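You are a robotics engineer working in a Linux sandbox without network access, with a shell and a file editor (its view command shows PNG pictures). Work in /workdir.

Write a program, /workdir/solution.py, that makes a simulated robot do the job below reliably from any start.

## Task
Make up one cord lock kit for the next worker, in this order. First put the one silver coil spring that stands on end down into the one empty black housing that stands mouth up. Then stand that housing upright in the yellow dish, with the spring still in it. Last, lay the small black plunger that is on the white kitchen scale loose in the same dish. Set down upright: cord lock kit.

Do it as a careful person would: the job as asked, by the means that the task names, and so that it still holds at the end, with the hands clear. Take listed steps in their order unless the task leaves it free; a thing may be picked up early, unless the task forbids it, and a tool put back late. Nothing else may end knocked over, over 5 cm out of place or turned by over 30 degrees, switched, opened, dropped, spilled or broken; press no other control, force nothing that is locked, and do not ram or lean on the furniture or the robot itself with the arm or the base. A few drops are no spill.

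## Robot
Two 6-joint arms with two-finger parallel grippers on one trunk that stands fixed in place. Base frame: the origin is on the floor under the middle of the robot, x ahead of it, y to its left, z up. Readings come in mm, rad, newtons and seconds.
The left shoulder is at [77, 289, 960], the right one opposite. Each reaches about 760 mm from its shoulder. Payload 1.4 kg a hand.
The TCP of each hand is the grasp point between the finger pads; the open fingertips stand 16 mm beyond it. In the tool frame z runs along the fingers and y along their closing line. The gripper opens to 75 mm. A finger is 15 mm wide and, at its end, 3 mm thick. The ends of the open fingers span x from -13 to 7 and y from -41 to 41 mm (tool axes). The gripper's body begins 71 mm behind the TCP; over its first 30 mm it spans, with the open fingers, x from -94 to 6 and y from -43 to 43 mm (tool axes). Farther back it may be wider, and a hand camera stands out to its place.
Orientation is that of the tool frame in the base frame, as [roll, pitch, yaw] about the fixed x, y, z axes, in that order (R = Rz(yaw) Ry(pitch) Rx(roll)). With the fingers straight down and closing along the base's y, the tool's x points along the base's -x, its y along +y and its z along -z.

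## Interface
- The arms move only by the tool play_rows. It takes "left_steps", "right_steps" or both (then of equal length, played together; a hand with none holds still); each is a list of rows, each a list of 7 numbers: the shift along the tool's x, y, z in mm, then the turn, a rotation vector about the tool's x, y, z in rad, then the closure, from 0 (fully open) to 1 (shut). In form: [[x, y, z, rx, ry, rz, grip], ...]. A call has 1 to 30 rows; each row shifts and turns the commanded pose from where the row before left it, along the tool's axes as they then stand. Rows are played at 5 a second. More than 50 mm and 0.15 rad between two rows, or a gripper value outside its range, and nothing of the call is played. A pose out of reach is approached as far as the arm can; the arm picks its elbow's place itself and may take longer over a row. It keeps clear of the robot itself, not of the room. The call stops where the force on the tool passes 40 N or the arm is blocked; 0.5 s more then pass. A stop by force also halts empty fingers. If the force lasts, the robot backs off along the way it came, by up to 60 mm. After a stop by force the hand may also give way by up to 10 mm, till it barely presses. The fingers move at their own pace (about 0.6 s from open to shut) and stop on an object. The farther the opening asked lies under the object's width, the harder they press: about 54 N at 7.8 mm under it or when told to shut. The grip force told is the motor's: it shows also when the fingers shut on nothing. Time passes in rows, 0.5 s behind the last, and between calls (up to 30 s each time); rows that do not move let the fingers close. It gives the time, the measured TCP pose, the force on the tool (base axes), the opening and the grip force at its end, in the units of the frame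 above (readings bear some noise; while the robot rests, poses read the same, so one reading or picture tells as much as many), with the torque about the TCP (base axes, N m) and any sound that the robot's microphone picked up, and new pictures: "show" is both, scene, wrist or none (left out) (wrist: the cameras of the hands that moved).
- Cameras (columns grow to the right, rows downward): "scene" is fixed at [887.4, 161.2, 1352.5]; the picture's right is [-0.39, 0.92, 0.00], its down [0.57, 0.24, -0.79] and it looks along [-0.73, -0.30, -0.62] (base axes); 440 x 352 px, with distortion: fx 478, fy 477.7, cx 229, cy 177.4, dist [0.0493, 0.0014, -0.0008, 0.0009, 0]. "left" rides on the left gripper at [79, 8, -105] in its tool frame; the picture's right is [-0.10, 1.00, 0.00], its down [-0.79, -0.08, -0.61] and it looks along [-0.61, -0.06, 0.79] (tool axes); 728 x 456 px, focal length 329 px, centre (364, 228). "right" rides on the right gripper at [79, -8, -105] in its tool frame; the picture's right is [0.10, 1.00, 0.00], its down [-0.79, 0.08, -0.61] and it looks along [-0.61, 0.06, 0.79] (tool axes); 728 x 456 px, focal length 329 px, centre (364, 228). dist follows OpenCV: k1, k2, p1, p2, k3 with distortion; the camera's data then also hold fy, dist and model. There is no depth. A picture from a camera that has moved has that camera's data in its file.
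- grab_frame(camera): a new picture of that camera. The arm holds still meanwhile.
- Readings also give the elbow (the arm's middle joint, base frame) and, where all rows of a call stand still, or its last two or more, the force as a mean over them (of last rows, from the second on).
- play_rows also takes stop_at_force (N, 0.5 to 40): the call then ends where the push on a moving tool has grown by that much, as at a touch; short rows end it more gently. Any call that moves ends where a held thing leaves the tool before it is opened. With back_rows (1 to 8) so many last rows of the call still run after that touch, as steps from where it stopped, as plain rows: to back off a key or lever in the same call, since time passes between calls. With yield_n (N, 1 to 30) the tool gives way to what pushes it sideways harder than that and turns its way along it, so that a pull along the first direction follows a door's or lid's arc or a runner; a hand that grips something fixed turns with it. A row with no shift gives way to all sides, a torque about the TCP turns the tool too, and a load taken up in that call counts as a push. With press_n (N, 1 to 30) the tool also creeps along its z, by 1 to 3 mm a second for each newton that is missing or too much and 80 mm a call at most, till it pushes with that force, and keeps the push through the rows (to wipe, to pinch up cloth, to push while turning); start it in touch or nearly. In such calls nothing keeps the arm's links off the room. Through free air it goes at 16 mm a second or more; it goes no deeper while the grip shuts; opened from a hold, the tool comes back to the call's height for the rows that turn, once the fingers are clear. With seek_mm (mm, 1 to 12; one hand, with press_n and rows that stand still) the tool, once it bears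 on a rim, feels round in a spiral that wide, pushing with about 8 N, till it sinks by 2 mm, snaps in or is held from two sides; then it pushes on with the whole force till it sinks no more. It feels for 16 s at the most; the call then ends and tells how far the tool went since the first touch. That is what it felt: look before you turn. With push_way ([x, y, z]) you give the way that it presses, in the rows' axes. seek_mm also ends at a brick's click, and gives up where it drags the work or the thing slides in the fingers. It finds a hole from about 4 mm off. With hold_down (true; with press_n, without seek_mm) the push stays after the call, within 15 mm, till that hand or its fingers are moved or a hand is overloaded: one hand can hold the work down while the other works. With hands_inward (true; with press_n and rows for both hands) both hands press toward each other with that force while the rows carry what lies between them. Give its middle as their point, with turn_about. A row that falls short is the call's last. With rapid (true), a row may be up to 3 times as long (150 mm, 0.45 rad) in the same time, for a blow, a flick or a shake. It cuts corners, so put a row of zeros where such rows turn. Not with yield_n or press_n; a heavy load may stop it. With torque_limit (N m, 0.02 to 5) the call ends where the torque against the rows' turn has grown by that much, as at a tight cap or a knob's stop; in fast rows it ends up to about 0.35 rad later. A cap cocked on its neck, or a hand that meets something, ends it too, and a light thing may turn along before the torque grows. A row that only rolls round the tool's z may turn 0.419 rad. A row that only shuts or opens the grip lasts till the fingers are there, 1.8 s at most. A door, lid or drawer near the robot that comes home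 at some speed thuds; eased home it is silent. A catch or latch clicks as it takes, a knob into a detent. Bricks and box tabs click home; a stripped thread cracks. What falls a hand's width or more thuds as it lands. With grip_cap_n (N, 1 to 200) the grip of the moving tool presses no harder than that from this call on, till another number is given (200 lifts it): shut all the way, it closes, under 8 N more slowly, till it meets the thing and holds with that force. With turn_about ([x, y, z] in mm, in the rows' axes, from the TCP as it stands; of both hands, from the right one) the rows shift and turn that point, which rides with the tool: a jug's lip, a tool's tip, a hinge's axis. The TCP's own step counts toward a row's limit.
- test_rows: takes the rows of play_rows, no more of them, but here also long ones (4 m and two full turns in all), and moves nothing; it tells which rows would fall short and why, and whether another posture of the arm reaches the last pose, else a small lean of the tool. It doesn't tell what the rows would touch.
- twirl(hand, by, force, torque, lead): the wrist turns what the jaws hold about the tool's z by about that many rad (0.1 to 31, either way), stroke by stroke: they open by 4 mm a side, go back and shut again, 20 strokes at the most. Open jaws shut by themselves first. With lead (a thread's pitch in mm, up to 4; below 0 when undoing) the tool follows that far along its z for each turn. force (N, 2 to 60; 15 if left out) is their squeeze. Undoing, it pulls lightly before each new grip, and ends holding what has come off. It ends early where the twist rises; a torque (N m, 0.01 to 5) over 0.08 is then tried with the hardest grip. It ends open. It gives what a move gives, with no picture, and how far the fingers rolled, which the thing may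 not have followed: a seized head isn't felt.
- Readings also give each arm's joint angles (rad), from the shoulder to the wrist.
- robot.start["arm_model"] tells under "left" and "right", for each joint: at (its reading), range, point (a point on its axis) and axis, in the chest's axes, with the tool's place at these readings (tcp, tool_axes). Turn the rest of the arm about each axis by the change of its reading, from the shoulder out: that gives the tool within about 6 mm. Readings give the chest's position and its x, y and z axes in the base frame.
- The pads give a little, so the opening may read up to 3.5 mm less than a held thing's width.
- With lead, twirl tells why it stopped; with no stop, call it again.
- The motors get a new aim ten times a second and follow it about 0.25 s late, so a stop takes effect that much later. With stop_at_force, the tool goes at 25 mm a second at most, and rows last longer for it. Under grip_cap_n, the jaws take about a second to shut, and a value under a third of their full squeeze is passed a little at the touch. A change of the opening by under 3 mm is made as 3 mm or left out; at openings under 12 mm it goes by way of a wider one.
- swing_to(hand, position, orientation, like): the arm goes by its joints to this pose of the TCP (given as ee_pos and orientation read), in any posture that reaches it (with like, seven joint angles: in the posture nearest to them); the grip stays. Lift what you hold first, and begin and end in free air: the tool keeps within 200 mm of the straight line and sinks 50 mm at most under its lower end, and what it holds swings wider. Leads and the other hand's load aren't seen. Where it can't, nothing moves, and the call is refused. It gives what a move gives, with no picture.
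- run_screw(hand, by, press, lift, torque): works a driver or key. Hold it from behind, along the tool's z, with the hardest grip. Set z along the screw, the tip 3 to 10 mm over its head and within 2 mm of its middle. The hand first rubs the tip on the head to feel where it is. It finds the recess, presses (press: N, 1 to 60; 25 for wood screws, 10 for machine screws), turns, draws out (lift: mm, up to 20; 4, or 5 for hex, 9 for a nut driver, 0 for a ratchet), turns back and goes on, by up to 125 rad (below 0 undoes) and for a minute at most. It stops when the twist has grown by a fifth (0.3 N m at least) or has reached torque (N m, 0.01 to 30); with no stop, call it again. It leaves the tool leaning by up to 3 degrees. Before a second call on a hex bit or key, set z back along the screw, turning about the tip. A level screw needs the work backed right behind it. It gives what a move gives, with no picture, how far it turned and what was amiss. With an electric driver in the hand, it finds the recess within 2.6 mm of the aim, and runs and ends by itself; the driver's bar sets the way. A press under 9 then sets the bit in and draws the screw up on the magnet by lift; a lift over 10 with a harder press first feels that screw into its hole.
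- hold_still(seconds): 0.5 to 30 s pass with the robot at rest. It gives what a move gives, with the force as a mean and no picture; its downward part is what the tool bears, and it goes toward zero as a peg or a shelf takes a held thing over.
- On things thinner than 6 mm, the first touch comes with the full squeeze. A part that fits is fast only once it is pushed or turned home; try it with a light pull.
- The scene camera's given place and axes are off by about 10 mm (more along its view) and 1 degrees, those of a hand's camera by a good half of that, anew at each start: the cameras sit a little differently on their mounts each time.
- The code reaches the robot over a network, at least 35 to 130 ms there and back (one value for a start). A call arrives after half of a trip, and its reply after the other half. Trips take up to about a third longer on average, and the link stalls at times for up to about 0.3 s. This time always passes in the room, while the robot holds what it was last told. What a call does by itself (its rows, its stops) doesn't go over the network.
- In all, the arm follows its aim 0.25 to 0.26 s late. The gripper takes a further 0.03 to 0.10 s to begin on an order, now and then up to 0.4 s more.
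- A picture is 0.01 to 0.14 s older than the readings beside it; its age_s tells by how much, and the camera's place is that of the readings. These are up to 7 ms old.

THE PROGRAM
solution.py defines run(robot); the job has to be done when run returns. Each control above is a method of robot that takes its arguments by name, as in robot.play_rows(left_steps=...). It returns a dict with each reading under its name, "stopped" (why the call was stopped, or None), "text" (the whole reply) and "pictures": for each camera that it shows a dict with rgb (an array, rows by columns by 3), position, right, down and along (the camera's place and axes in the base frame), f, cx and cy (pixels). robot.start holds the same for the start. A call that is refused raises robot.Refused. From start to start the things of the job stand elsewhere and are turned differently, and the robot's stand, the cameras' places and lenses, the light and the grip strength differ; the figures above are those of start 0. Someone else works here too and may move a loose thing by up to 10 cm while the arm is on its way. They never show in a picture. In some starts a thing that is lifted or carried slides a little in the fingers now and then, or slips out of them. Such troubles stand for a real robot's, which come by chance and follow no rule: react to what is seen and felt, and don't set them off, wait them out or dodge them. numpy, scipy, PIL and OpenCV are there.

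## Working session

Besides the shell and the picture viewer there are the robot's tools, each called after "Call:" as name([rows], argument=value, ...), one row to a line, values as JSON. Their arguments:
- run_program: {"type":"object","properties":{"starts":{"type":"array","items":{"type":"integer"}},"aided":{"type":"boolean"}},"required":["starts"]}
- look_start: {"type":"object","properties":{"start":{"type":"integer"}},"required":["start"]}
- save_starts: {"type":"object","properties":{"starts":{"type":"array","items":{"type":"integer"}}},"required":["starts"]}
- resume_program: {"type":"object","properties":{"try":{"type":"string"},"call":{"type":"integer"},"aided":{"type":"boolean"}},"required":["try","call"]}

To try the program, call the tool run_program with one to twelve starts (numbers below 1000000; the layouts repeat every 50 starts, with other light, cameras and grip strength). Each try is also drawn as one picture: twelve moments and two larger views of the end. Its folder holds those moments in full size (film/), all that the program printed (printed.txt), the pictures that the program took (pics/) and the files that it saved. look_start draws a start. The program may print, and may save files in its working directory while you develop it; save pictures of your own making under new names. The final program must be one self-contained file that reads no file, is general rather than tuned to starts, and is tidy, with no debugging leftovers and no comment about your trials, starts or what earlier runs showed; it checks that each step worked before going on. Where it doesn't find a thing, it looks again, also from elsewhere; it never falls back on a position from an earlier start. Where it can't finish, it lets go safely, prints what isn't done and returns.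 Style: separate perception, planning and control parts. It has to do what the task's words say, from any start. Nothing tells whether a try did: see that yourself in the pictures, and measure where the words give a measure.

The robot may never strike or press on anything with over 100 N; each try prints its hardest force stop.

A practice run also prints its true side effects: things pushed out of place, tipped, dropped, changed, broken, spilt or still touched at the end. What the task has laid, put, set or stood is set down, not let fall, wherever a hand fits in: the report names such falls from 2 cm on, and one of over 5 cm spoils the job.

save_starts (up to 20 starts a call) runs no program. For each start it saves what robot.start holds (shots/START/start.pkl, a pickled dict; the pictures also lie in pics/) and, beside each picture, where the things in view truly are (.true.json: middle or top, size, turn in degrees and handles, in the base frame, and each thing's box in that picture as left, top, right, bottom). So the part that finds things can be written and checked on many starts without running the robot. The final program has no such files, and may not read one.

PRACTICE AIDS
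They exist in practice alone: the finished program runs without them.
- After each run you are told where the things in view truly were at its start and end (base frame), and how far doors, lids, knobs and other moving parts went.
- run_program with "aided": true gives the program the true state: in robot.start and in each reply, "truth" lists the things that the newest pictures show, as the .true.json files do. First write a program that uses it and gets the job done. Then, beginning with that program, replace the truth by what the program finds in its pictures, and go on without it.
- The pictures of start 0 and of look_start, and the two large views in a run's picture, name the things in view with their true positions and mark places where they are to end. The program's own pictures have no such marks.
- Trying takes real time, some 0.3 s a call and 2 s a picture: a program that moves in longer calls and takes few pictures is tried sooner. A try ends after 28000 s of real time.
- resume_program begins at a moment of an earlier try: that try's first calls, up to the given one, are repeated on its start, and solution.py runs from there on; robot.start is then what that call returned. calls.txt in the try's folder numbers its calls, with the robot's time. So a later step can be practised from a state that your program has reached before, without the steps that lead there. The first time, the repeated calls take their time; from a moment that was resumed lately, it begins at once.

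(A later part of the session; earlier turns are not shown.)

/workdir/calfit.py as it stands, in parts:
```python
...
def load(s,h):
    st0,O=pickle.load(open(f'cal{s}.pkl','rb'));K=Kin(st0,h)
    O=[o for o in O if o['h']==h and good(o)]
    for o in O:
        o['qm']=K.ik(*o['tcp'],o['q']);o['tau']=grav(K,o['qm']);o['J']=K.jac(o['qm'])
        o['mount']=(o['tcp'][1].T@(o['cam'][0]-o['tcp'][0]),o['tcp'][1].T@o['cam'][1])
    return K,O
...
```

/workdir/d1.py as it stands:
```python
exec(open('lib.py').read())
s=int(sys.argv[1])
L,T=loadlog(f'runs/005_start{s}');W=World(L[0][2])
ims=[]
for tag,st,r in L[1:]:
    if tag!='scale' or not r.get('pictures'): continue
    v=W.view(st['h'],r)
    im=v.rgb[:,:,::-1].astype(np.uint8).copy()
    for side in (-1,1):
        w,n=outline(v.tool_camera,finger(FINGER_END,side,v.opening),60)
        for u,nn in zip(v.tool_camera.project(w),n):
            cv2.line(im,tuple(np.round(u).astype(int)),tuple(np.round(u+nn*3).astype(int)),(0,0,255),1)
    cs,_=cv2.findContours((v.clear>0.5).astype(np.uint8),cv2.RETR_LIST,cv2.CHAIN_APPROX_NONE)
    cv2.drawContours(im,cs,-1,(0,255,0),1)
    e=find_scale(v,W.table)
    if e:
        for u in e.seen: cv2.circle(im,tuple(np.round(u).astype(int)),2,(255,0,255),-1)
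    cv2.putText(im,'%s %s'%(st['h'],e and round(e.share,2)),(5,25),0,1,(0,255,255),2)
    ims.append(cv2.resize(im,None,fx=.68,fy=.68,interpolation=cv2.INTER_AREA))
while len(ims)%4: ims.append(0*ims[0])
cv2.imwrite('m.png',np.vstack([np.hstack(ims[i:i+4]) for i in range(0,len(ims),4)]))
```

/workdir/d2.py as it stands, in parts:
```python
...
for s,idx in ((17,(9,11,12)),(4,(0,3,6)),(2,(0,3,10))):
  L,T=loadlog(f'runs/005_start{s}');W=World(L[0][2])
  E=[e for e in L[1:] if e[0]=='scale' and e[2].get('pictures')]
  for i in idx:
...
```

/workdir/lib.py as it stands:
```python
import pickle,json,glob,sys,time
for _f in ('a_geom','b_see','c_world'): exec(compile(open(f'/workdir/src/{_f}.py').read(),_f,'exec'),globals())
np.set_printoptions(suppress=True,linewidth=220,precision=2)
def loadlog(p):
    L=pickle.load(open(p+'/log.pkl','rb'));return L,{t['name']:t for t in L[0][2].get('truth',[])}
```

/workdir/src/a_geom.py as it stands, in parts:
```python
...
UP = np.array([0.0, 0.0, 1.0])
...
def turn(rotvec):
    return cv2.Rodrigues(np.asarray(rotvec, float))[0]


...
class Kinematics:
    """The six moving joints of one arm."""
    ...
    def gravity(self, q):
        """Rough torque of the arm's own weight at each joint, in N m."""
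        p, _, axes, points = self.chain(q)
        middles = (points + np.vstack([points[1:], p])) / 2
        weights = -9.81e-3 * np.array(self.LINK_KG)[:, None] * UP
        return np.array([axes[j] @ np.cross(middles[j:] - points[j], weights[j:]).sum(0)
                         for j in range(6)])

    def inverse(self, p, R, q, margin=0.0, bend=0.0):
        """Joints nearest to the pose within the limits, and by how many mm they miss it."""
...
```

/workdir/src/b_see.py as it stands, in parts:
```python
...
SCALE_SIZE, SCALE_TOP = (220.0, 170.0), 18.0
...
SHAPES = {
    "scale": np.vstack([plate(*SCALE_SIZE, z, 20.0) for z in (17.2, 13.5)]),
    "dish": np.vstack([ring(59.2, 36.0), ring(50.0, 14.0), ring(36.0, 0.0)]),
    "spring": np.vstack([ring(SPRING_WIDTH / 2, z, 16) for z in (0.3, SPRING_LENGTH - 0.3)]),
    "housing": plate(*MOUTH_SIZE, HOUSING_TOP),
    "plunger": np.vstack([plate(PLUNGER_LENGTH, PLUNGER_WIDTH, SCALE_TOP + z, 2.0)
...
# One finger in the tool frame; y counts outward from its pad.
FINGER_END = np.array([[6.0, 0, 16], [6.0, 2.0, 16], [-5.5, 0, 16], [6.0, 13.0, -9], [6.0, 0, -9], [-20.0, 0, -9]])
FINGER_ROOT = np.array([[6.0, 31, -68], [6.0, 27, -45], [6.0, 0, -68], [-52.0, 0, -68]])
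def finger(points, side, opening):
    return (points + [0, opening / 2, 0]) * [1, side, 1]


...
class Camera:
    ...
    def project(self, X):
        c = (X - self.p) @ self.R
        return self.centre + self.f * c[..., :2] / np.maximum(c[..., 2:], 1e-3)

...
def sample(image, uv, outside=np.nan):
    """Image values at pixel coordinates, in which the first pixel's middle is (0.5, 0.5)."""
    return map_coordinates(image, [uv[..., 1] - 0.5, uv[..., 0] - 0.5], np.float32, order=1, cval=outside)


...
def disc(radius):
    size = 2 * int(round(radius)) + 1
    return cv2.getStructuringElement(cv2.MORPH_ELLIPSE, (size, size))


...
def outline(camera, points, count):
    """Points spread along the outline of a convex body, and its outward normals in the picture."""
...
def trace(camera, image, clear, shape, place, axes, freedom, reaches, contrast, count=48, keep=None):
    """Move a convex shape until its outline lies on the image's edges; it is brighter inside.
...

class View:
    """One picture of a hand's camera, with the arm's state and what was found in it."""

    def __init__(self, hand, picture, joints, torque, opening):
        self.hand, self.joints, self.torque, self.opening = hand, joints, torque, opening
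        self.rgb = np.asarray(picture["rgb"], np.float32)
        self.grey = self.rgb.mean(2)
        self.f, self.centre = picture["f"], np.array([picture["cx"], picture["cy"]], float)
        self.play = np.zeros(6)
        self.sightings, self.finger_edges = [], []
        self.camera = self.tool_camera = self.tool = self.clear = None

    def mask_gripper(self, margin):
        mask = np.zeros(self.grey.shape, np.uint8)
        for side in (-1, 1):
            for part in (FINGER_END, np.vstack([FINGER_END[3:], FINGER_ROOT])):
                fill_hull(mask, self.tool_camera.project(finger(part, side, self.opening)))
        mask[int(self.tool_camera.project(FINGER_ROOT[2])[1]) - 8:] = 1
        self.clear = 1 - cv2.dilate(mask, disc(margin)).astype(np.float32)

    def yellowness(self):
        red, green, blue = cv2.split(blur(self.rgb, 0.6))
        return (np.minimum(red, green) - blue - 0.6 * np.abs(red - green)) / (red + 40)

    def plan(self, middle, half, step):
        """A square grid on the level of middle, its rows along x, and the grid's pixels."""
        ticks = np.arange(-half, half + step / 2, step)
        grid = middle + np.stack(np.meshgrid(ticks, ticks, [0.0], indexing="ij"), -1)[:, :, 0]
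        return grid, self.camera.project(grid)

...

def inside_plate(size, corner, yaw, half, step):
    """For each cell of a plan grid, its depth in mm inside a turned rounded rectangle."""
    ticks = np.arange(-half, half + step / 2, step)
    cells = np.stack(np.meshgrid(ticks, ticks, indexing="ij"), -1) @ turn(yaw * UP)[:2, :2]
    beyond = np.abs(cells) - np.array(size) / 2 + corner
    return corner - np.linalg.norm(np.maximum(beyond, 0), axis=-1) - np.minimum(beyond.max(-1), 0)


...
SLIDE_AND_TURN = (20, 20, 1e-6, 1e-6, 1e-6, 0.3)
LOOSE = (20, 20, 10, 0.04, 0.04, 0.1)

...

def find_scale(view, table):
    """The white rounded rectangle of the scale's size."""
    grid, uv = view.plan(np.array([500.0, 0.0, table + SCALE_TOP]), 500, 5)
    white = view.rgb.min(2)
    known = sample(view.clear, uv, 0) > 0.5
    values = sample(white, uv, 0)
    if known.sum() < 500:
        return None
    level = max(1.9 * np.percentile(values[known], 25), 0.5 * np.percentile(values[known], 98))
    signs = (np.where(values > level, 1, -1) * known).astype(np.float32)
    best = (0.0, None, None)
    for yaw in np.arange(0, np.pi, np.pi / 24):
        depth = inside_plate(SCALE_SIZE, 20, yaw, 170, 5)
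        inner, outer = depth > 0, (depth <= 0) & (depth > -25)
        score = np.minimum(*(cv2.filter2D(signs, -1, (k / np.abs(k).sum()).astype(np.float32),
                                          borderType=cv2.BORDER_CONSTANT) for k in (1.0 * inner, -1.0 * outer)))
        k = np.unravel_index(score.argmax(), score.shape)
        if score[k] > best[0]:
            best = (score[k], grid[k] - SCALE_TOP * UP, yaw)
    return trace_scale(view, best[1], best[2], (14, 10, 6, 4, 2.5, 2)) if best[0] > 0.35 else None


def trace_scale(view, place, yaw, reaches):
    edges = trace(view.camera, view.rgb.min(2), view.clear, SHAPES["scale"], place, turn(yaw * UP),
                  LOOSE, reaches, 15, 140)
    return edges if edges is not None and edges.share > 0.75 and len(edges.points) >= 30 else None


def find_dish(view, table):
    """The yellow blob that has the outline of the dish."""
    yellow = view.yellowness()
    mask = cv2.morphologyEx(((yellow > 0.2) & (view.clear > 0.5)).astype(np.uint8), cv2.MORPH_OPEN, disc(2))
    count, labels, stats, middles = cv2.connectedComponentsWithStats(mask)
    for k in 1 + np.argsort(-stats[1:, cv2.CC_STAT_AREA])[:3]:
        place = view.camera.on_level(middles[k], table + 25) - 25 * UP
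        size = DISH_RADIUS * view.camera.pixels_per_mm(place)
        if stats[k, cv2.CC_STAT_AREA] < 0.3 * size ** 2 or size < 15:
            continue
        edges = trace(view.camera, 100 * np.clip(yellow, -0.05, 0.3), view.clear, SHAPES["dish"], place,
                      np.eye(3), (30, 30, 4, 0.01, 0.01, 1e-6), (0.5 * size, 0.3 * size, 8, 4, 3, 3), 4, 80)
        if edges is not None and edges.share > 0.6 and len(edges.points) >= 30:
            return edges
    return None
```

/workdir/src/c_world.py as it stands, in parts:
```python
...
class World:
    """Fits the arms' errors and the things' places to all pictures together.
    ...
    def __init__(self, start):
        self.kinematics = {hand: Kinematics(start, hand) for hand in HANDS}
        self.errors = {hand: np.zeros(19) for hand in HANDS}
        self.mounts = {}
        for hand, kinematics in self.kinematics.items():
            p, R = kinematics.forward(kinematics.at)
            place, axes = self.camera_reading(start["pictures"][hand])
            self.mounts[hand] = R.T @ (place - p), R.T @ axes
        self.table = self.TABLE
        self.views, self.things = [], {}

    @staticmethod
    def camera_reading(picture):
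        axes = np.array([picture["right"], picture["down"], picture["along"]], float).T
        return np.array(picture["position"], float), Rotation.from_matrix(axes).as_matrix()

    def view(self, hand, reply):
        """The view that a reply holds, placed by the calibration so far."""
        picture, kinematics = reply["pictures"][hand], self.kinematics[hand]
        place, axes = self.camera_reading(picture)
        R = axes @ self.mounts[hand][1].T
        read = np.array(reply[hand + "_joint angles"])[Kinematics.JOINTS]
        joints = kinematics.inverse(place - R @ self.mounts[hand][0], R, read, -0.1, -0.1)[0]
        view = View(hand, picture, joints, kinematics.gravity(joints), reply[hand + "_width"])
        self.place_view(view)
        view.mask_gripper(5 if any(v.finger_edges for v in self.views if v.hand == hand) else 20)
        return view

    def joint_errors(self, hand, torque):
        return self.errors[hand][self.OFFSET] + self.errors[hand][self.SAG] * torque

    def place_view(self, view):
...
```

View /workdir/m.png

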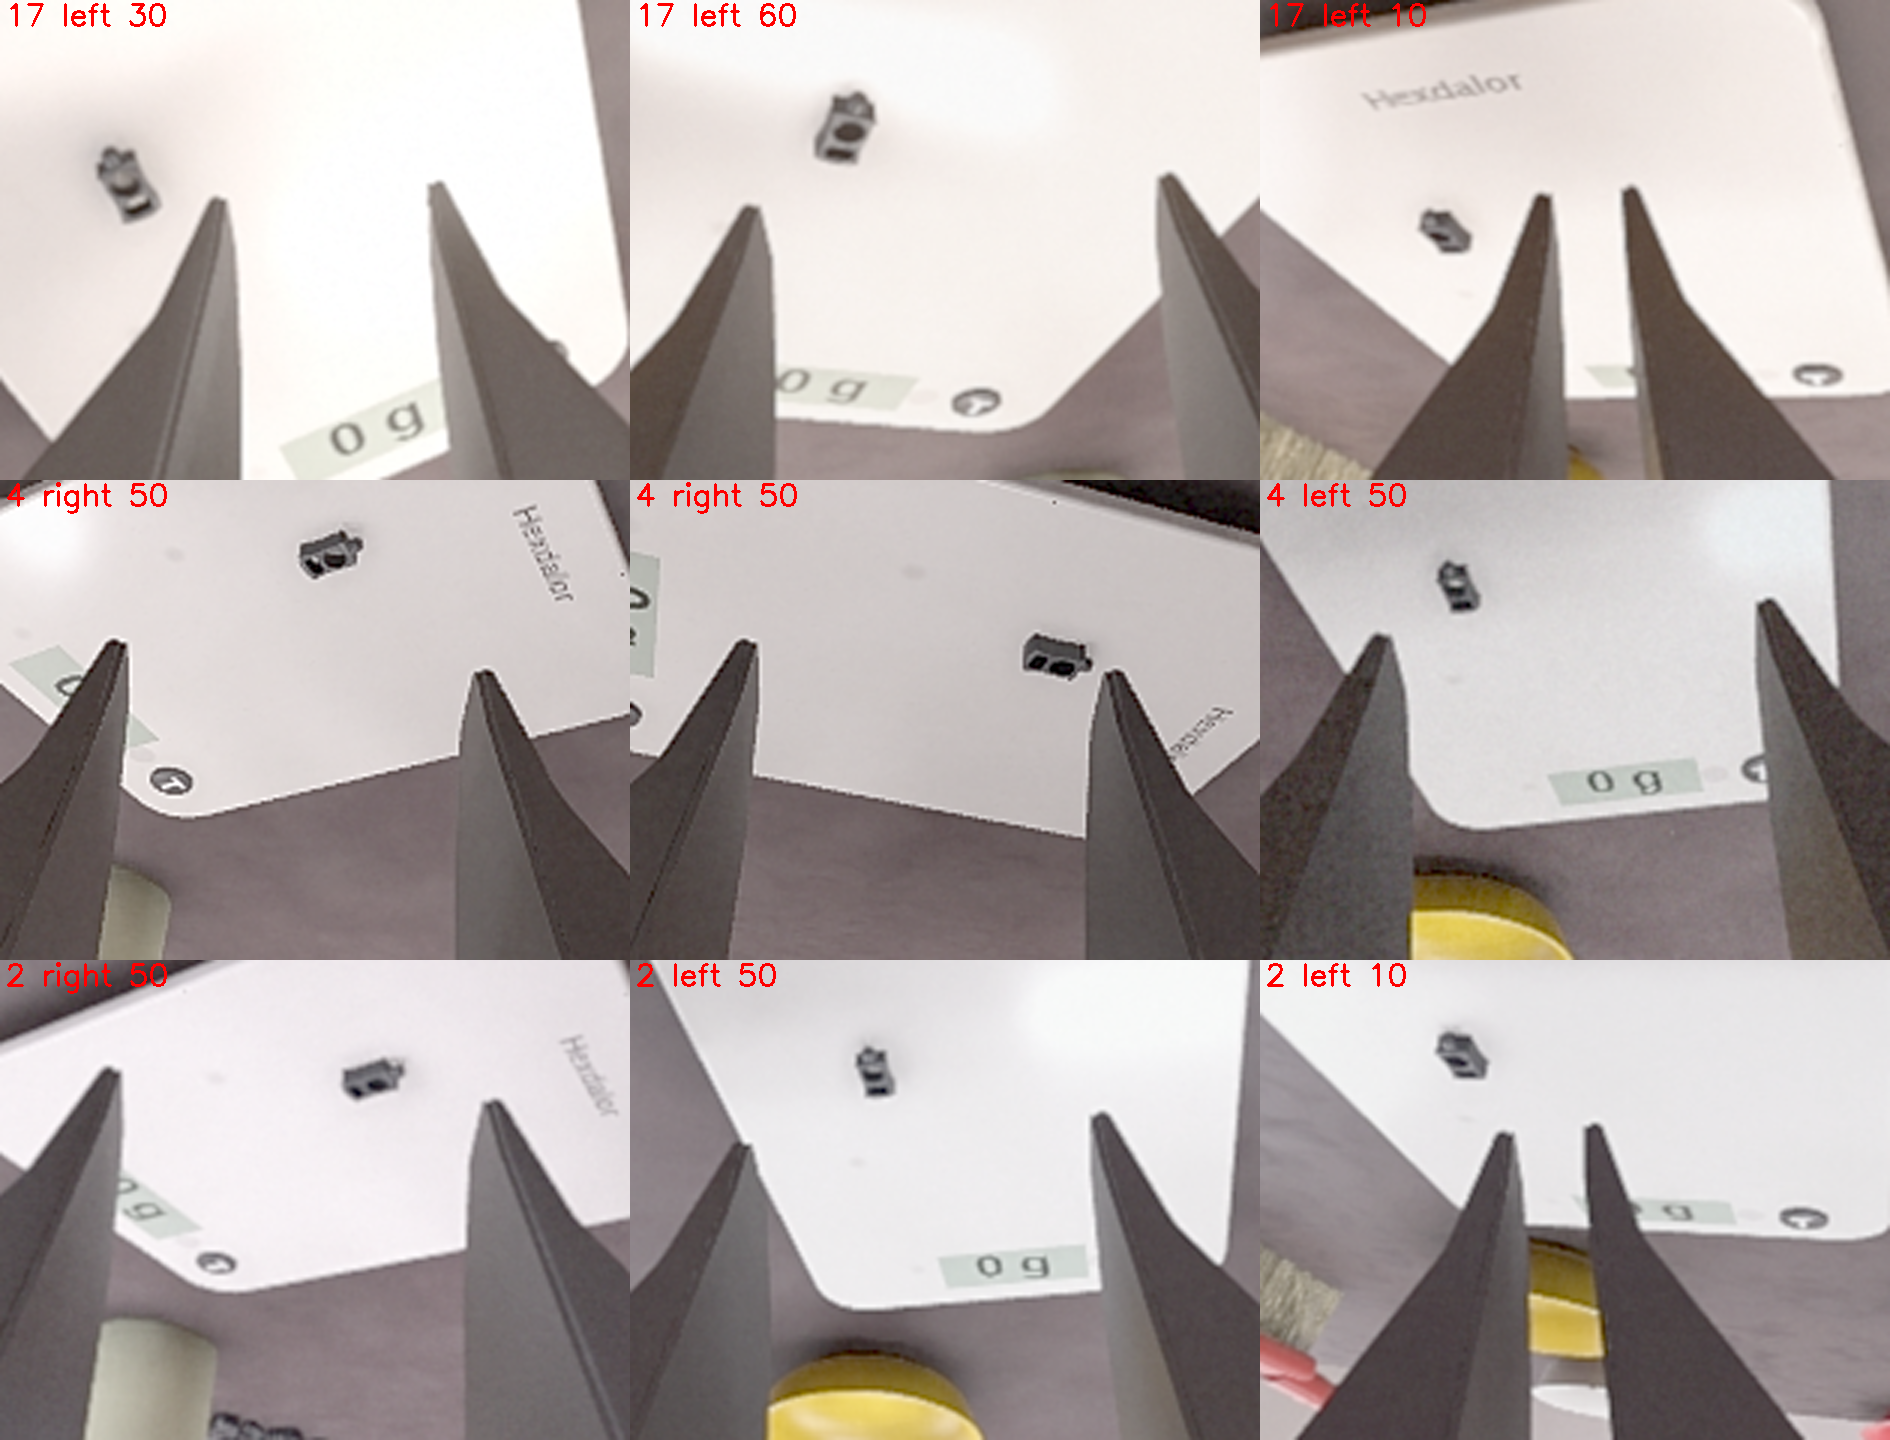

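```bash
cd /workdir && cat > fingfit.py <<'E'
exec(open('lib.py').read())
from scipy.optimize import least_squares
D=[];cams={}
for run in [f'runs/005_start{s}' for s in (4,15,17,12,2,9)]:
  L,T=loadlog(run);W=World(L[0][2])
  for tag,st,r in L[1:]:
    if tag not in('scale','plunger') or not r.get('pictures'): continue
    v=W.view(st['h'],r)
    if v.opening<20: continue
    for side in (-1,1):
        tip=v.tool_camera.project(finger(np.array([6,1,16.]),side,v.opening))
        x0,y0=int(tip[0])-45,int(tip[1])-25
        P=v.grey[y0:y0+85,x0:x0+90]
        lev=np.percentile(P[:25],70)
        if lev<140: continue
        k=6
        Q=cv2.resize(P,None,fx=k,fy=k,interpolation=cv2.INTER_LINEAR)
        m=(Q<(lev+35)/2).astype(np.uint8)
        n,lab=cv2.connectedComponents(m)
        l=lab[-1,int((45+side*12)*k)]
        if l==0: continue
        c=max(cv2.findContours((lab==l).astype(np.uint8),cv2.RETR_EXTERNAL,cv2.CHAIN_APPROX_NONE)[0],key=len)[:,0]
        c=(c+.5)/k+[x0,y0]
        top=c[c[:,1].argmin()]
        if np.linalg.norm(top-tip)>22 or top[1]<y0+2: continue
        c=c[(c[:,1]<top[1]+33)]
        if np.ptp(c[:,0])>34: continue
        D.append(((run,st['h']),side,v.opening,c[::5]));cams[(run,st['h'])]=W.mounts[st['h']]
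print(len(D),len(cams));keys=list(cams)
def polydist(poly,c):
    a,b=poly[:-1],poly[1:];d=b-a
    t=np.clip(((c[:,None]-a)*d).sum(-1)/(d*d).sum(-1),0,1)
    e=c[:,None]-a-t[...,None]*d;k=np.linalg.norm(e,axis=-1).argmin(1)
    ee=e[np.arange(len(c)),k]
    return np.linalg.norm(ee,axis=1)*np.sign(d[k,0]*ee[:,1]-d[k,1]*ee[:,0])
def model(m): return np.array([[6+m[5],m[1],-4],[6,m[0],16],[6,m[6],16],[m[2],m[6],16],[m[3],m[6]+m[4],-4]])
def res(x,show=False):
    out=[];m=x[:7];C=x[7:].reshape(-1,7)
    for key,side,o,c in D:
        e=C[keys.index(key)];p,R=cams[key]
        cam=Camera(p+e[:3],turn(e[3:6])@R,328.6,np.array([364,228.]))
        d=polydist(cam.project(finger(model(m),side,o)),c)*side-e[6]
        out.append(d/.15/np.sqrt(len(c)/4))
        if show and d.std()>.3: print(key,side,o,d.std())
    if show: print('rms px',np.median([o.std()*.15*np.sqrt(len(o)/4) for o in out]))
    return np.concatenate(out+[(C/[5,5,5,.008,.008,.008,.3]).ravel(),[m[4]/.1,m[5]/.01,m[6]/1]])
x=np.r_[2,7,-5.5,-15,0,0,0,np.zeros(7*len(keys))]
for i,k in enumerate(keys):
    dd=[c[c[:,1].argmin()]-Camera(*cams[k],328.6,np.array([364,228.])).project(finger(np.array([6,1,16.]),s,o)) for kk,s,o,c in D if kk==k]
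    x[7+7*i:10+7*i]=-cams[k][1][:,:2]@np.median(dd,0)/2.4
r=least_squares(res,x,loss='soft_l1',f_scale=.3,max_nfev=25);res(r.x,True)
print(model(r.x[:7]));C=r.x[7:].reshape(-1,7);C[:,3:6]*=57.3;print(C,C.mean(0),C.std(0))
E
python fingfit.py
```

```text
95 12
('runs/005_start4', 'right') -1 29.9 0.4439212534781375
('runs/005_start4', 'right') -1 49.9 0.48289854958047007
('runs/005_start4', 'right') -1 24.1 0.3843566114853214
('runs/005_start4', 'right') -1 24.1 1.238743168832155
('runs/005_start4', 'left') 1 49.9 0.47328574063799916
('runs/005_start4', 'left') -1 49.9 0.3784031575499817
('runs/005_start4', 'left') -1 60.0 0.4850554983067166
('runs/005_start4', 'left') 1 23.8 0.4340131019162989
('runs/005_start4', 'left') -1 23.8 0.31144759489132834
('runs/005_start4', 'left') 1 23.8 0.4415890375001454
('runs/005_start4', 'left') 1 23.8 0.45048151504449946
('runs/005_start15', 'right') -1 49.9 0.42195531734554953
('runs/005_start15', 'right') 1 49.9 0.34799185109441255
('runs/005_start15', 'right') 1 49.9 0.35208970018270186
('runs/005_start15', 'right') -1 49.9 0.3961973795157709
('runs/005_start15', 'right') -1 60.1 0.3252857319002985
('runs/005_start15', 'right') 1 23.9 0.7782538682489627
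('runs/005_start15', 'left') -1 49.9 0.4072320623215445
('runs/005_start15', 'left') -1 49.9 0.3579342662844817
('runs/005_start15', 'left') 1 23.9 0.31845884592272145
('runs/005_start17', 'right') -1 50.2 0.3610096829590772
('runs/005_start17', 'right') 1 50.2 0.34419119767883116
('runs/005_start17', 'right') -1 30.0 0.3127572502507781
('runs/005_start17', 'right') -1 50.2 0.35609923260305454
('runs/005_start17', 'right') -1 60.1 0.4209948551484102
('runs/005_start17', 'left') 1 50.2 0.5974565705287288
('runs/005_start17', 'left') 1 50.2 0.5790695518747359
('runs/005_start17', 'left') -1 30.0 0.4023820437347941
('runs/005_start17', 'left') 1 30.0 0.7364800598360458
('runs/005_start17', 'left') -1 50.2 0.340142666175458
('runs/005_start17', 'left') -1 60.1 0.6513415698408432
('runs/005_start17', 'left') 1 24.1 0.35764854295577875
('runs/005_start17', 'left') 1 24.1 0.3991126264039323
('runs/005_start17', 'left') 1 24.1 0.3666138390264021
('runs/005_start17', 'left') 1 24.1 0.380072407776004
('runs/005_start12', 'right') 1 49.9 0.3162112662747498
('runs/005_start12', 'right') -1 60.1 0.3915685804232178
('runs/005_start12', 'right') -1 24.4 0.30934295838074133
('runs/005_start12', 'right') -1 24.4 0.3039829788433704
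('runs/005_start12', 'right') -1 24.4 0.319769296422568
('runs/005_start12', 'left') 1 23.8 0.45424489637191323
('runs/005_start2', 'right') 1 50.0 1.212874253331899
('runs/005_start2', 'right') -1 30.0 1.1272505218288942
('runs/005_start2', 'left') 1 50.0 0.346696137344707
('runs/005_start2', 'left') -1 50.0 0.3158958053782492
('runs/005_start2', 'left') 1 50.0 0.31115644422997524
('runs/005_start2', 'left') -1 60.0 0.47086138379594406
('runs/005_start2', 'left') -1 24.0 0.46374749504690216
('runs/005_start9', 'left') -1 50.0 0.3881084775821098
('runs/005_start9', 'left') -1 30.1 0.30119591840056914
('runs/005_start9', 'left') -1 50.0 0.34013020172211034
('runs/005_start9', 'left') -1 59.8 0.42087289978725184
('runs/005_start9', 'left') 1 59.8 3.1928965359600308
('runs/005_start9', 'left') -1 24.5 0.3137032983558252
('runs/005_start9', 'left') 1 24.5 0.5928963979226202
rms px 0.31589580537824924
[[  4.14   7.12  -4.  ]
 [  6.     2.56  16.  ]
 [  6.     0.37  16.  ]
 [ -4.98   0.37  16.  ]
 [-15.84  -0.04  -4.  ]]
[[  4.35   2.62   1.08   0.34  -0.3   -0.08   0.44]
 [ -4.72  -1.17   2.44   0.25   0.17  -0.4    0.31]
 [  1.73  -1.95   9.94   0.22   0.37  -0.1    0.4 ]
 [  0.79  -0.28   2.24   0.77   0.13  -0.25   0.37]
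 [ -1.65   1.92   1.42   0.45   0.13  -0.07   0.35]
 [ 10.89  -0.37  -3.47   0.82  -0.59  -0.18   0.11]
 [-10.34  -0.51   5.26   0.19   0.4   -0.27   0.61]
 [ -3.53  -3.32  -1.05  -0.23   0.07   0.55   0.27]
 [ -6.14   2.26  -1.65   0.03  -0.55   0.18  -0.65]
 [  3.67   6.29  -1.82   1.29  -0.14   0.01   0.52]
 [  0.5    0.74   0.32   0.08  -0.     0.53   0.16]
 [ -3.38  -3.8    4.45   0.36   0.17  -0.01  -0.02]] [-0.65  0.2   1.6   0.38 -0.01 -0.01  0.24] [5.35 2.68 3.52 0.39 0.31 0.28 0.32]
```

```bash
cd /workdir && cat > tab.py <<'E'
exec(open('lib.py').read())
for s in range(35):
    T={}
    for f in glob.glob(f'shots/{s}/pics/*.true.json'):
        J=json.load(open(f)); J=J if isinstance(J,list) else J.get('things',J)
        for t in J: T[t['name']]=t
    out='%2d'%s
    for n in ('coil spring','cord lock housing with spring','cord lock plunger','yellow dish'):
        t=T.get(n)
        if t is None: out+=' | ?';continue
        c=np.array(t.get('centre',t.get('top')))
        out+=' | %4d %4d R%3d L%3d'%(c[0],c[1],np.hypot(c[0]-60,c[1]+300),np.hypot(c[0]-60,c[1]-300))
    t=T.get('kitchen scale');print(out,'| sc',np.round(t['centre'][:2]),round(t['yaw']))
E
python tab.py
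```

```text
 0 |  368   -2 R428 L431 |  412 -138 R387 L561 |  416   92 R529 L412 |  511 -135 R480 L626 | sc [450. 122.] 90
 1 |  468 -225 R414 L664 |  393  -80 R399 L505 |  481   70 R560 L479 |  533  -80 R521 L606 | sc [515. 100.] 90
 2 |  371  -29 R412 L452 |  456   94 R558 L446 |  416  237 R644 L361 |  660  175 R765 L612 | sc [450. 267.] 90
 3 |  475 -201 R426 L650 |  447 -139 R419 L585 |  416   -1 R464 L466 |  672 -126 R636 L745 | sc [450.  29.] 90
 4 |  298  -83 R322 L450 |  370  -25 R414 L449 |  366  175 R565 L330 |  606   93 R672 L583 | sc [400. 205.] 90
 5 |  411  -25 R445 L478 |  368   61 R474 L389 |  366  240 R620 L311 |  610  123 R693 L577 | sc [400. 270.] 90
 6 |  438  -34 R462 L504 |  370 -138 R349 L536 |  384  120 R530 L370 |  644  -17 R648 L664 | sc [418. 150.] 90
 7 |  420 -108 R408 L544 |  366  -59 R389 L471 |  416  170 R589 L378 |  667   24 R688 L666 | sc [450. 200.] 90
 8 |  344 -158 R317 L538 |  456 -158 R420 L605 |  416   11 R472 L458 |  681 -128 R644 L754 | sc [450.  41.] 90
 9 |  385  -95 R384 L511 |  455 -111 R437 L570 |  537  120 R635 L509 |  725  -35 R715 L744 | sc [571. 150.] 90
10 |  309 -165 R283 L527 |  360   88 R490 L367 |  396  170 R577 L360 |  501  -73 R495 L577 | sc [430. 200.] 90
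11 |  344  -36 R387 L439 |  510   30 R558 L524 |  496  170 R641 L454 |  607   25 R636 L612 | sc [530. 200.] 90
12 |  417 -170 R379 L590 |  412 -116 R397 L544 |  366   30 R450 L408 |  549 -117 R522 L642 | sc [400.  60.] 90
13 |  339 -188 R300 L562 |  292 -156 R273 L511 |  357   70 R474 L375 |  437 -185 R394 L614 | sc [391. 100.] 90
14 |  458 -169 R419 L615 |  446  -63 R452 L529 |  561  120 R653 L532 |  718  -25 R713 L733 | sc [595. 150.] 90
15 |  355   83 R483 L366 |  415  101 R535 L406 |  520  -24 R536 L562 |  358 -168 R325 L554 | sc [550. -58.] 0
16 |  426 -119 R408 L556 |  559  -20 R572 L592 |  545  120 R641 L517 |  702  -33 R695 L723 | sc [579. 150.] 90
17 |  429  -93 R423 L539 |  431  -64 R439 L519 |  458  170 R615 L418 |  727   67 R761 L706 | sc [492. 200.] 90
18 |  368 -137 R348 L534 |  385  -39 R416 L469 |  366  127 R525 L351 |  576  -37 R579 L616 | sc [400. 157.] 90
19 |  402 -263 R343 L658 |  429  -17 R465 L486 |  490   70 R567 L487 |  652  -78 R632 L702 | sc [524. 100.] 90
20 |  365  -75 R379 L483 |  328  -21 R386 L418 |  419  120 R552 L401 |  594  -24 R601 L624 | sc [453. 150.] 90
21 |  349 -201 R305 L578 |  324 -156 R300 L526 |  366   44 R460 L398 |  630  -69 R615 L679 | sc [400.  74.] 90
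22 |  511 -130 R481 L623 |  425  -85 R423 L530 |  547   70 R611 L538 |  669  -76 R648 L715 | sc [581. 100.] 90
23 |  364 -119 R353 L517 |  383   52 R477 L407 |  405  170 R583 L368 |  492    8 R530 L521 | sc [439. 200.] 90
24 |  391 -117 R378 L532 |  442 -169 R403 L604 |  416  104 R538 L406 |  621  -52 R613 L662 | sc [450. 134.] 90
25 |  348   -3 R413 L418 |  404 -121 R387 L543 |  366   76 R484 L379 |  520  -62 R517 L585 | sc [400. 106.] 90
26 |  264 -192 R230 L532 |  367 -187 R327 L575 |  366   73 R482 L381 |  536  -70 R528 L602 | sc [400. 103.] 90
27 |  441 -146 R410 L586 |  471  -29 R492 L526 |  590   70 R646 L577 |  689 -172 R641 L786 | sc [624. 100.] 90
28 |  283 -112 R291 L468 |  397  101 R523 L391 |  366  184 R572 L327 |  454  -76 R453 L544 | sc [400. 214.] 90
29 |  283 -247 R229 L590 |  416 -114 R401 L546 |  378   70 R487 L392 |  627  -71 R611 L677 | sc [412. 100.] 90
30 |  360  -17 R412 L436 |  384   80 R499 L391 |  495  170 R640 L454 |  559   12 R588 L576 | sc [529. 200.] 90
31 |  389 -215 R339 L611 |  386 -161 R354 L564 |  429   70 R522 L434 |  658    4 R670 L667 | sc [463. 100.] 90
32 |  325 -170 R295 L539 |  362  -19 R412 L439 |  580  459 R920 L543 |  480 -100 R465 L580 | sc [486. 100.] 90
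33 |  421  -12 R461 L477 |  296  -68 R330 L437 |  366  127 R525 L351 |  462 -132 R435 L590 | sc [400. 157.] 90
34 |  354 -120 R344 L512 |  339 -192 R299 L565 |  366   30 R450 L408 |  633 -111 R603 L705 | sc [400.  60.] 90
```

```bash
cd /workdir && python - <<'E'
s=open('src/b_see.py').read()
s=s.replace('''FINGER_END = np.array([[6.0, 0, 16], [6.0, 2.0, 16], [-5.5, 0, 16], [6.0, 13.0, -9], [6.0, 0, -9], [-20.0, 0, -9]])''',
'''FINGER_END = np.array([[6.0, 0.3, 16], [6.0, 2.5, 16], [-5.0, 0.3, 16], [4.2, 7.1, -4], [4.2, 0, -4], [-15.8, 0, -4]])''')
s=s.replace("LOOSE = (20, 20, 10, 0.04, 0.04, 0.1)","LOOSE = (30, 30, 15, 0.06, 0.06, 0.15)")
s=s.replace('''    return trace_scale(view, best[1], best[2], (14, 10, 6, 4, 2.5, 2)) if best[0] > 0.35 else None''','''    view.dbg = best
    return trace_scale(view, best[1], best[2], (20, 14, 10, 8, 6, 4, 2.5, 2)) if best[0] > 0.25 else None''')
open('src/b_see.py','w').write(s)
s=open('d1.py').read()
s=s.replace("    if e:\n","    if v.dbg[1] is not None:\n        for u in v.camera.project(outline(v.camera,v.dbg[1]+SHAPES['scale']@turn(v.dbg[2]*UP).T,60)[0]): cv2.circle(im,tuple(np.round(u).astype(int)),2,(255,255,0),-1)\n    if e:\n").replace("e and round(e.share,2))","(e and round(e.share,2),round(float(v.dbg[0]),2)))")
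open('d1.py','w').write(s)
E
python d1.py 17
```

```text
(no output)
```

View /workdir/m.png

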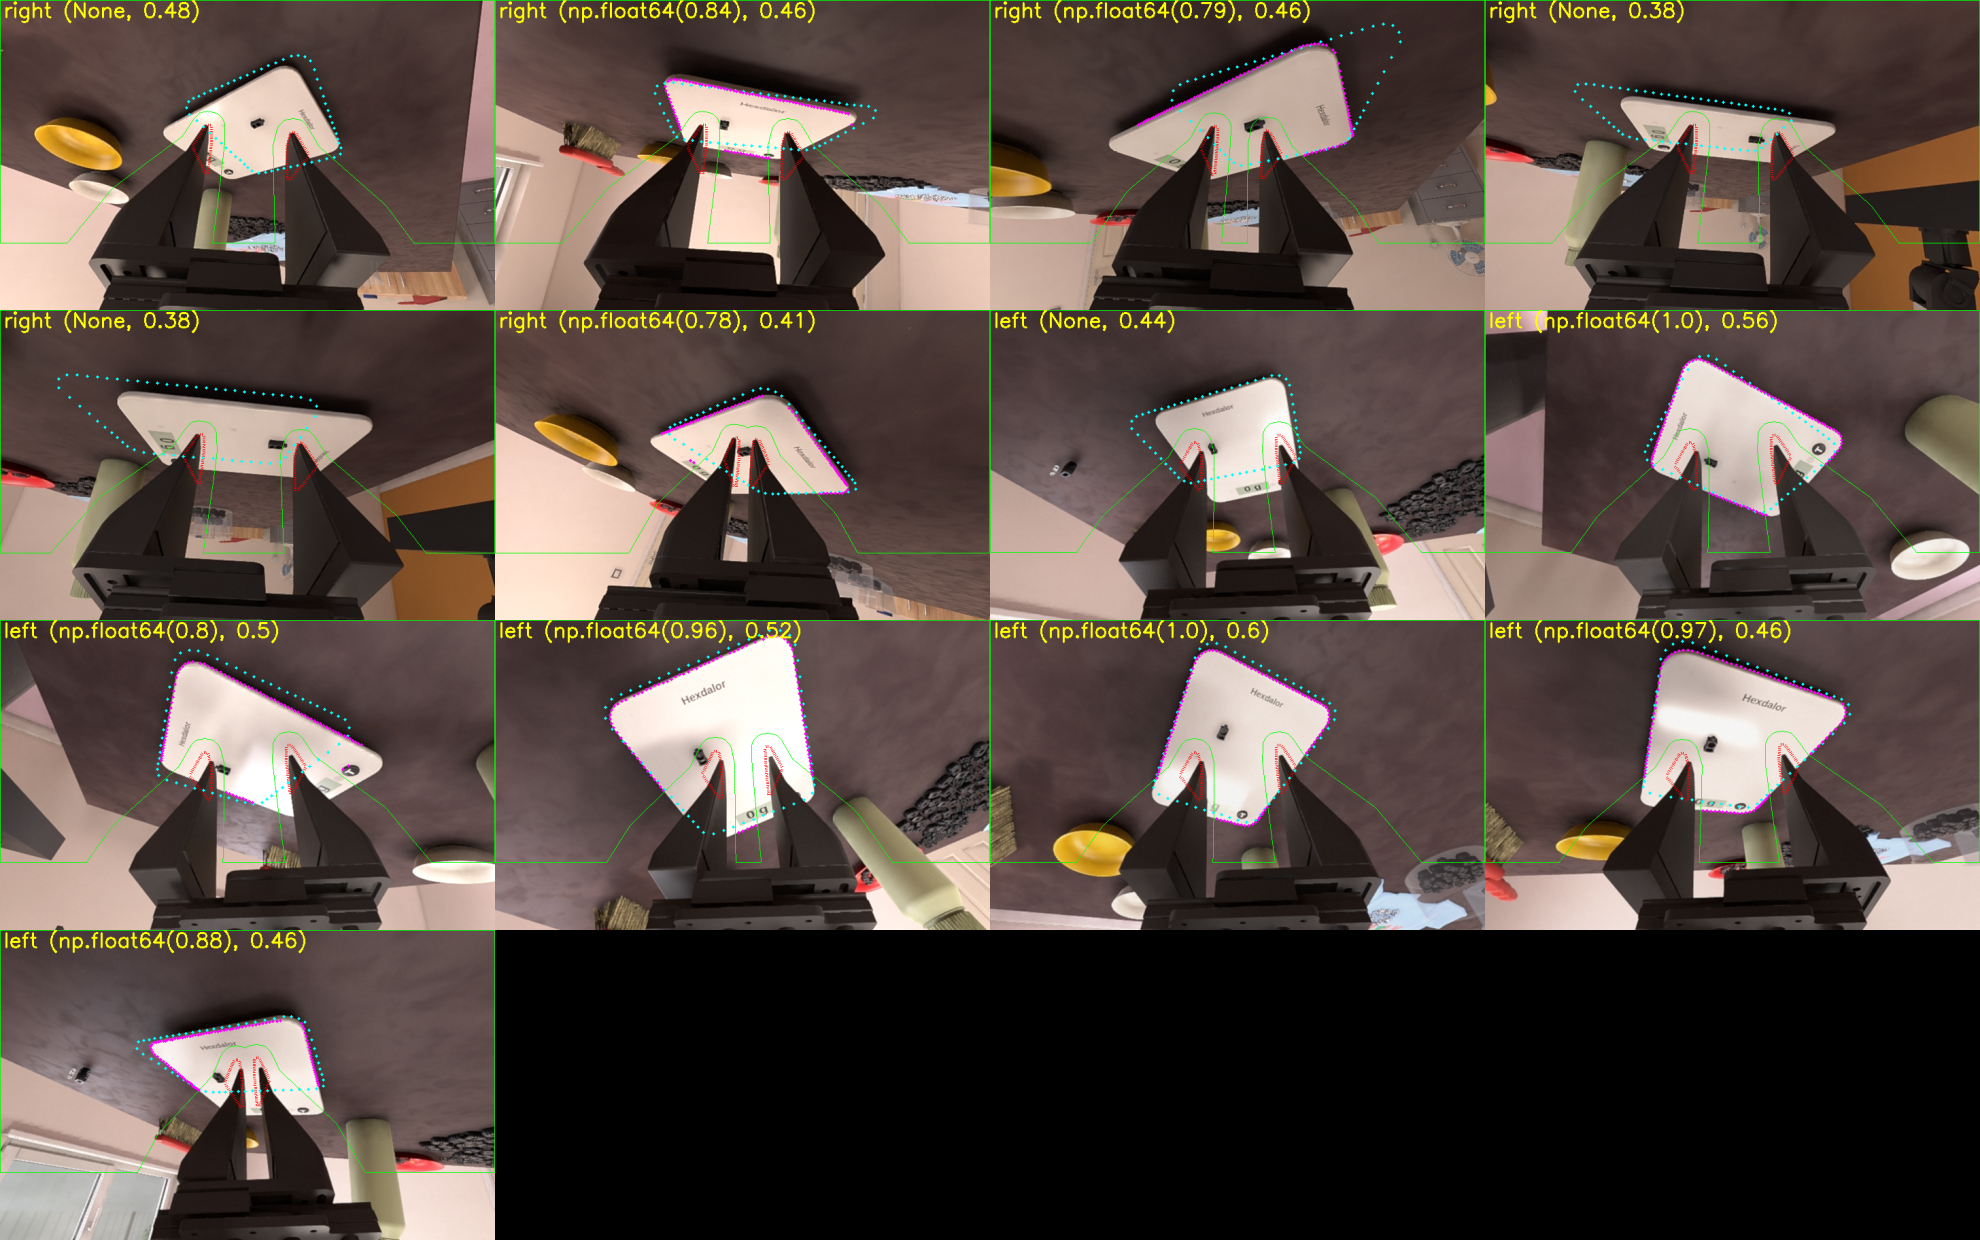

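```bash
cd /workdir && python - <<'E'
import pickle
S=pickle.load(open('shots/0/start.pkl','rb'));print({k:(v if k!='rgb' else v.shape) for k,v in S['pictures']['scene'].items()});print(list(S))
s=open('src/b_see.py').read()
a=s.index('class View:');b=s.index('    def mask_gripper')
s=s[:a]+'''class View:
    """One picture with its camera, and the part of it that the gripper leaves clear."""

    def __init__(self, picture):
        self.rgb = np.asarray(picture["rgb"], np.float32)
        self.f, self.centre = picture["f"], np.array([picture["cx"], picture["cy"]], float)
        if picture.get("dist") is not None:
            lens = np.array([[self.f, 0, self.centre[0]], [0, picture["fy"], self.centre[1]], [0, 0, 1]])
            self.rgb = cv2.undistort(self.rgb, lens, np.array(picture["dist"], float))
        axes = np.array([picture["right"], picture["down"], picture["along"]], float).T
        self.camera = Camera(np.array(picture["position"], float), Rotation.from_matrix(axes).as_matrix(),
                             self.f, self.centre)
        self.grey = self.rgb.mean(2)
        self.clear = np.ones_like(self.grey)

'''+s[s.index('    def yellowness'):s.index('def inside_plate')].rstrip()+'''


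class HandView(View):
    """A picture of a hand's camera, with the arm's state and what was found in it."""

    def __init__(self, picture, hand, opening):
        super().__init__(picture)
        self.hand, self.opening = hand, opening
        self.joints = self.torque = self.tool = self.tool_camera = None
        self.play = np.zeros(6)
        self.sightings, self.finger_edges = [], []

'''+s[b:s.index('    def yellowness')]+'\n'+s[s.index('def inside_plate'):]
a=s.index('def find_scale');b=s.index('def find_dish')
s=s[:a]+'''def locate_scale(view, table, guess=None):
    """Roughly where a white rounded rectangle of the scale's size lies: its place and yaw."""
    middle, half, yaws = np.array([500.0, 0.0]), 500, np.arange(0, np.pi, np.pi / 36)
    if guess is not None:
        middle, half, yaws = guess[:2], 260, [guess[2]]
    grid, uv = view.plan(np.r_[middle, table + SCALE_TOP], half, 5)
    known = sample(view.clear, uv, 0) > 0.5
    values = sample(view.rgb.min(2), uv, 0)
    if known.sum() < 500:
        return None
    level = (np.percentile(values[known], 20) + np.percentile(values[known], 98)) / 2
    signs = (np.where(values > level, 1, -1) * known).astype(np.float32)
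    best = (0.3, None)
    for yaw in yaws:
        depth = inside_plate(SCALE_SIZE, 20, yaw, 170, 5)
        inner, outer = (cv2.filter2D(signs, -1, (part / part.sum()).astype(np.float32), borderType=cv2.BORDER_CONSTANT)
                        for part in (depth > 0, (depth <= 0) & (depth > -25)))
        score = inner - np.maximum(outer + 0.6, 0)
        k = np.unravel_index(score.argmax(), score.shape)
        if score[k] > best[0]:
            best = (score[k], np.r_[grid[k][:2], yaw])
    return best[1]


def trace_scale(view, table, pose):
    """The scale's outline, from a rough place and yaw."""
    white = view.rgb.min(2)
    place, axes = np.r_[pose[:2], table], turn(pose[2] * UP)
    for image, reaches in ((cv2.morphologyEx(white, cv2.MORPH_CLOSE, disc(8)), (24, 16, 10, 6)), (white, (4, 3, 2, 2))):
        edges = trace(view.camera, image, view.clear, SHAPES["scale"], place, axes, LOOSE, reaches, 15, 140)
        if edges is None:
            return None
        place, axes = edges.place, edges.axes
    return edges if edges.share > 0.88 and len(edges.points) >= 40 else None


def find_scale(view, table, pose):
    edges = trace_scale(view, table, pose)
    if edges is None:
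        pose = locate_scale(view, table, pose)
        edges = None if pose is None else trace_scale(view, table, pose)
    return edges


'''+s[b:]
open('src/b_see.py','w').write(s)
s=open('src/c_world.py').read()
s=s.replace('''            place, axes = self.camera_reading(start["pictures"][hand])
            self.mounts[hand] = R.T @ (place - p), R.T @ axes''','''            camera = View(start["pictures"][hand]).camera
            self.mounts[hand] = R.T @ (camera.p - p), R.T @ camera.R''')
a=s.index('    @staticmethod');b=s.index('    def joint_errors')
s=s[:a]+'''    def view(self, hand, reply):
        """The view that a reply holds, placed by the calibration so far."""
        view, kinematics = HandView(reply["pictures"][hand], hand, reply[hand + "_width"]), self.kinematics[hand]
        R = view.camera.R @ self.mounts[hand][1].T
        read = np.array(reply[hand + "_joint angles"])[Kinematics.JOINTS]
        view.joints = kinematics.inverse(view.camera.p - R @ self.mounts[hand][0], R, read, -0.1, -0.1)[0]
        view.torque = kinematics.gravity(view.joints)
        self.place_view(view)
        view.mask_gripper(5 if any(v.finger_edges for v in self.views if v.hand == hand) else 20)
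        return view

'''+s[b:]
open('src/c_world.py','w').write(s)
E
cat >> lib.py <<'E'
def truth(s):
    T={}
    for f in sorted(glob.glob(f'shots/{s}/pics/*.true.json')):
        J=json.load(open(f)); J=J if isinstance(J,list) else J.get('things',J)
        for t in J: T.setdefault(t['name'],t)
    return T
def shot(s): return pickle.load(open(f'shots/{s}/start.pkl','rb'))
def ctr(t): return np.array(t.get('centre',t.get('top')),float)
E
cat > t2.py <<'E'
exec(open('lib.py').read())
for s in range(35):
    S=shot(s);T=truth(s);v=View(S['pictures']['scene'])
    p=locate_scale(v,750);d=find_dish(v,750)
    print(s,v.camera.p.round(),None if p is None else (p[:2]-ctr(T['kitchen scale'])[:2],round(np.degrees(p[2]))),None if d is None else (d.place[:2]-ctr(T['yellow dish'])[:2],round(d.share,2)))
E
python t2.py
```

```text
{'position': array([ 887.4,  161.2, 1352.5]), 'right': array([-0.3858,  0.9226,  0.    ]), 'down': array([ 0.5687,  0.2378, -0.7875]), 'along': array([-0.7265, -0.3038, -0.6164]), 'f': 478.0, 'cx': 229.0, 'cy': 177.4, 'fy': 477.7, 'dist': array([ 0.0493,  0.0014, -0.0008,  0.0009,  0.    ]), 'model': 'radial', 'age_s': 0.024, 'rgb': (352, 440, 3)}
['stopped', 'text', 'clock', 'left_ee_pos', 'left_orientation', 'left_contact_force', 'left_ft_torque', 'left_width', 'left_finger_force', 'left_joint angles', 'left_elbow', 'right_ee_pos', 'right_orientation', 'right_contact_force', 'right_ft_torque', 'right_width', 'right_finger_force', 'right_joint angles', 'right_elbow', 'chest position', 'chest axes', 'pictures', 'arm_model']
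0 [ 887.  161. 1352.] (array([  5., -12.]), 0) (array([ 7.77, -5.23]), np.float64(1.0))
1 [ 847.  154. 1386.] (array([-10.,   5.]), 0) (array([-3.24,  9.56]), np.float64(1.0))
2 [ 857.  675. 1160.] (array([ 5., 13.]), 0) (array([-0.91, 14.61]), np.float64(0.95))
3 [ 335. -111. 1674.] (array([10.,  6.]), 0) (array([2.31, 1.9 ]), np.float64(1.0))
4 [ 646. -398. 1490.] (array([ 5., 20.]), 175) (array([10.5 , 10.27]), np.float64(1.0))
5 [ 558. -362. 1709.] (array([ 20., -15.]), 0) (array([ 19.87, -13.29]), np.float64(1.0))
6 [ 838.  384. 1413.] (array([17.,  0.]), 0) (array([13.77,  4.26]), np.float64(0.89))
7 [ 475. -368. 1737.] (array([ 5., -5.]), 0) (array([ 7.67, -1.93]), np.float64(0.99))
8 [1035.  192. 1335.] (array([-10.,  -1.]), 0) (array([-3.38, -2.15]), np.float64(1.0))
9 [ 831.  475. 1400.] (array([-16., -15.]), 0) (array([ -9.94, -11.43]), np.float64(1.0))
10 [ 860.  -99. 1405.] (array([15., -5.]), 0) (array([20.22, -2.21]), np.float64(1.0))
11 [ 957.  271. 1369.] (array([ 0., 10.]), 0) (array([-0.78, 15.59]), np.float64(0.99))
12 [ 154. -660. 1324.] (array([0., 5.]), 0) (array([2.51, 0.26]), np.float64(0.94))
13 [ 752. -150. 1480.] (array([-1.,  0.]), 0) (array([7.77, 0.26]), np.float64(1.0))
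14 [ 799. -395. 1504.] (array([ -5., -15.]), 0) (array([ -2.66, -15.56]), np.float64(1.0))
15 [ 850.  135. 1391.] (array([  0., -22.]), 90) (array([  9.22, -21.99]), np.float64(1.0))
16 [ 803. -495. 1408.] (array([6., 0.]), 0) (array([0.51, 3.92]), np.float64(1.0))
17 [1234.  197. 1147.] (array([33.,  0.]), 0) (array([21.88,  2.98]), np.float64(1.0))
18 [ 943.  -42. 1383.] (array([ 10., -12.]), 0) (array([10.95, -9.94]), np.float64(1.0))
19 [ 942.  295. 1323.] (array([11., -5.]), 0) (array([14.52, -0.8 ]), np.float64(0.91))
20 [ 996.  246. 1300.] (array([-3.,  5.]), 0) (array([-4.04,  7.76]), np.float64(0.86))
21 [ 997.  150. 1300.] (array([ 0., -4.]), 0) (array([-2.94, -5.43]), np.float64(1.0))
22 [ 622.  516. 1420.] (array([4., 0.]), 0) (array([9.44, 2.42]), np.float64(1.0))
23 [ 856.  252. 1337.] (array([-9., -5.]), 0) (array([-7.13, -2.04]), np.float64(0.99))
24 [ 794. -262. 1517.] (array([-25.,   6.]), 0) (array([-20.75,   4.71]), np.float64(1.0))
25 [ 800. -399. 1319.] (array([ 35., -26.]), 0) (array([ 27.8 , -17.93]), np.float64(0.84))
26 [ 681. -374. 1493.] (array([-10.,   2.]), 0) (array([-7.29, -1.04]), np.float64(0.94))
27 [ 692.  459. 1459.] (array([11.,  5.]), 0) (array([13.35, 11.3 ]), np.float64(1.0))
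28 [ 849. -150. 1358.] (array([-15.,   6.]), 0) (array([-8.17,  5.61]), np.float64(1.0))
29 [1256.  361. 1482.] (array([ 28., -20.]), 0) (array([ 20.7, -16.2]), np.float64(1.0))
30 [ 951.   23. 1350.] (array([ 1., 15.]), 0) (array([-0.82, 11.68]), np.float64(1.0))
31 [ 517.  155. 1637.] (array([-13., -20.]), 0) (array([-13.43, -15.27]), np.float64(1.0))
32 [ 775.   80. 1479.] (array([-11., -10.]), 0) (array([-9.72, -4.77]), np.float64(1.0))
33 [ 826.  -98. 1424.] (array([-5.,  3.]), 0) (array([-1.55,  3.92]), np.float64(0.98))
34 [1023.  118. 1313.] (array([-10.,  15.]), 0) (array([ 0.43, 16.07]), np.float64(0.98))
```

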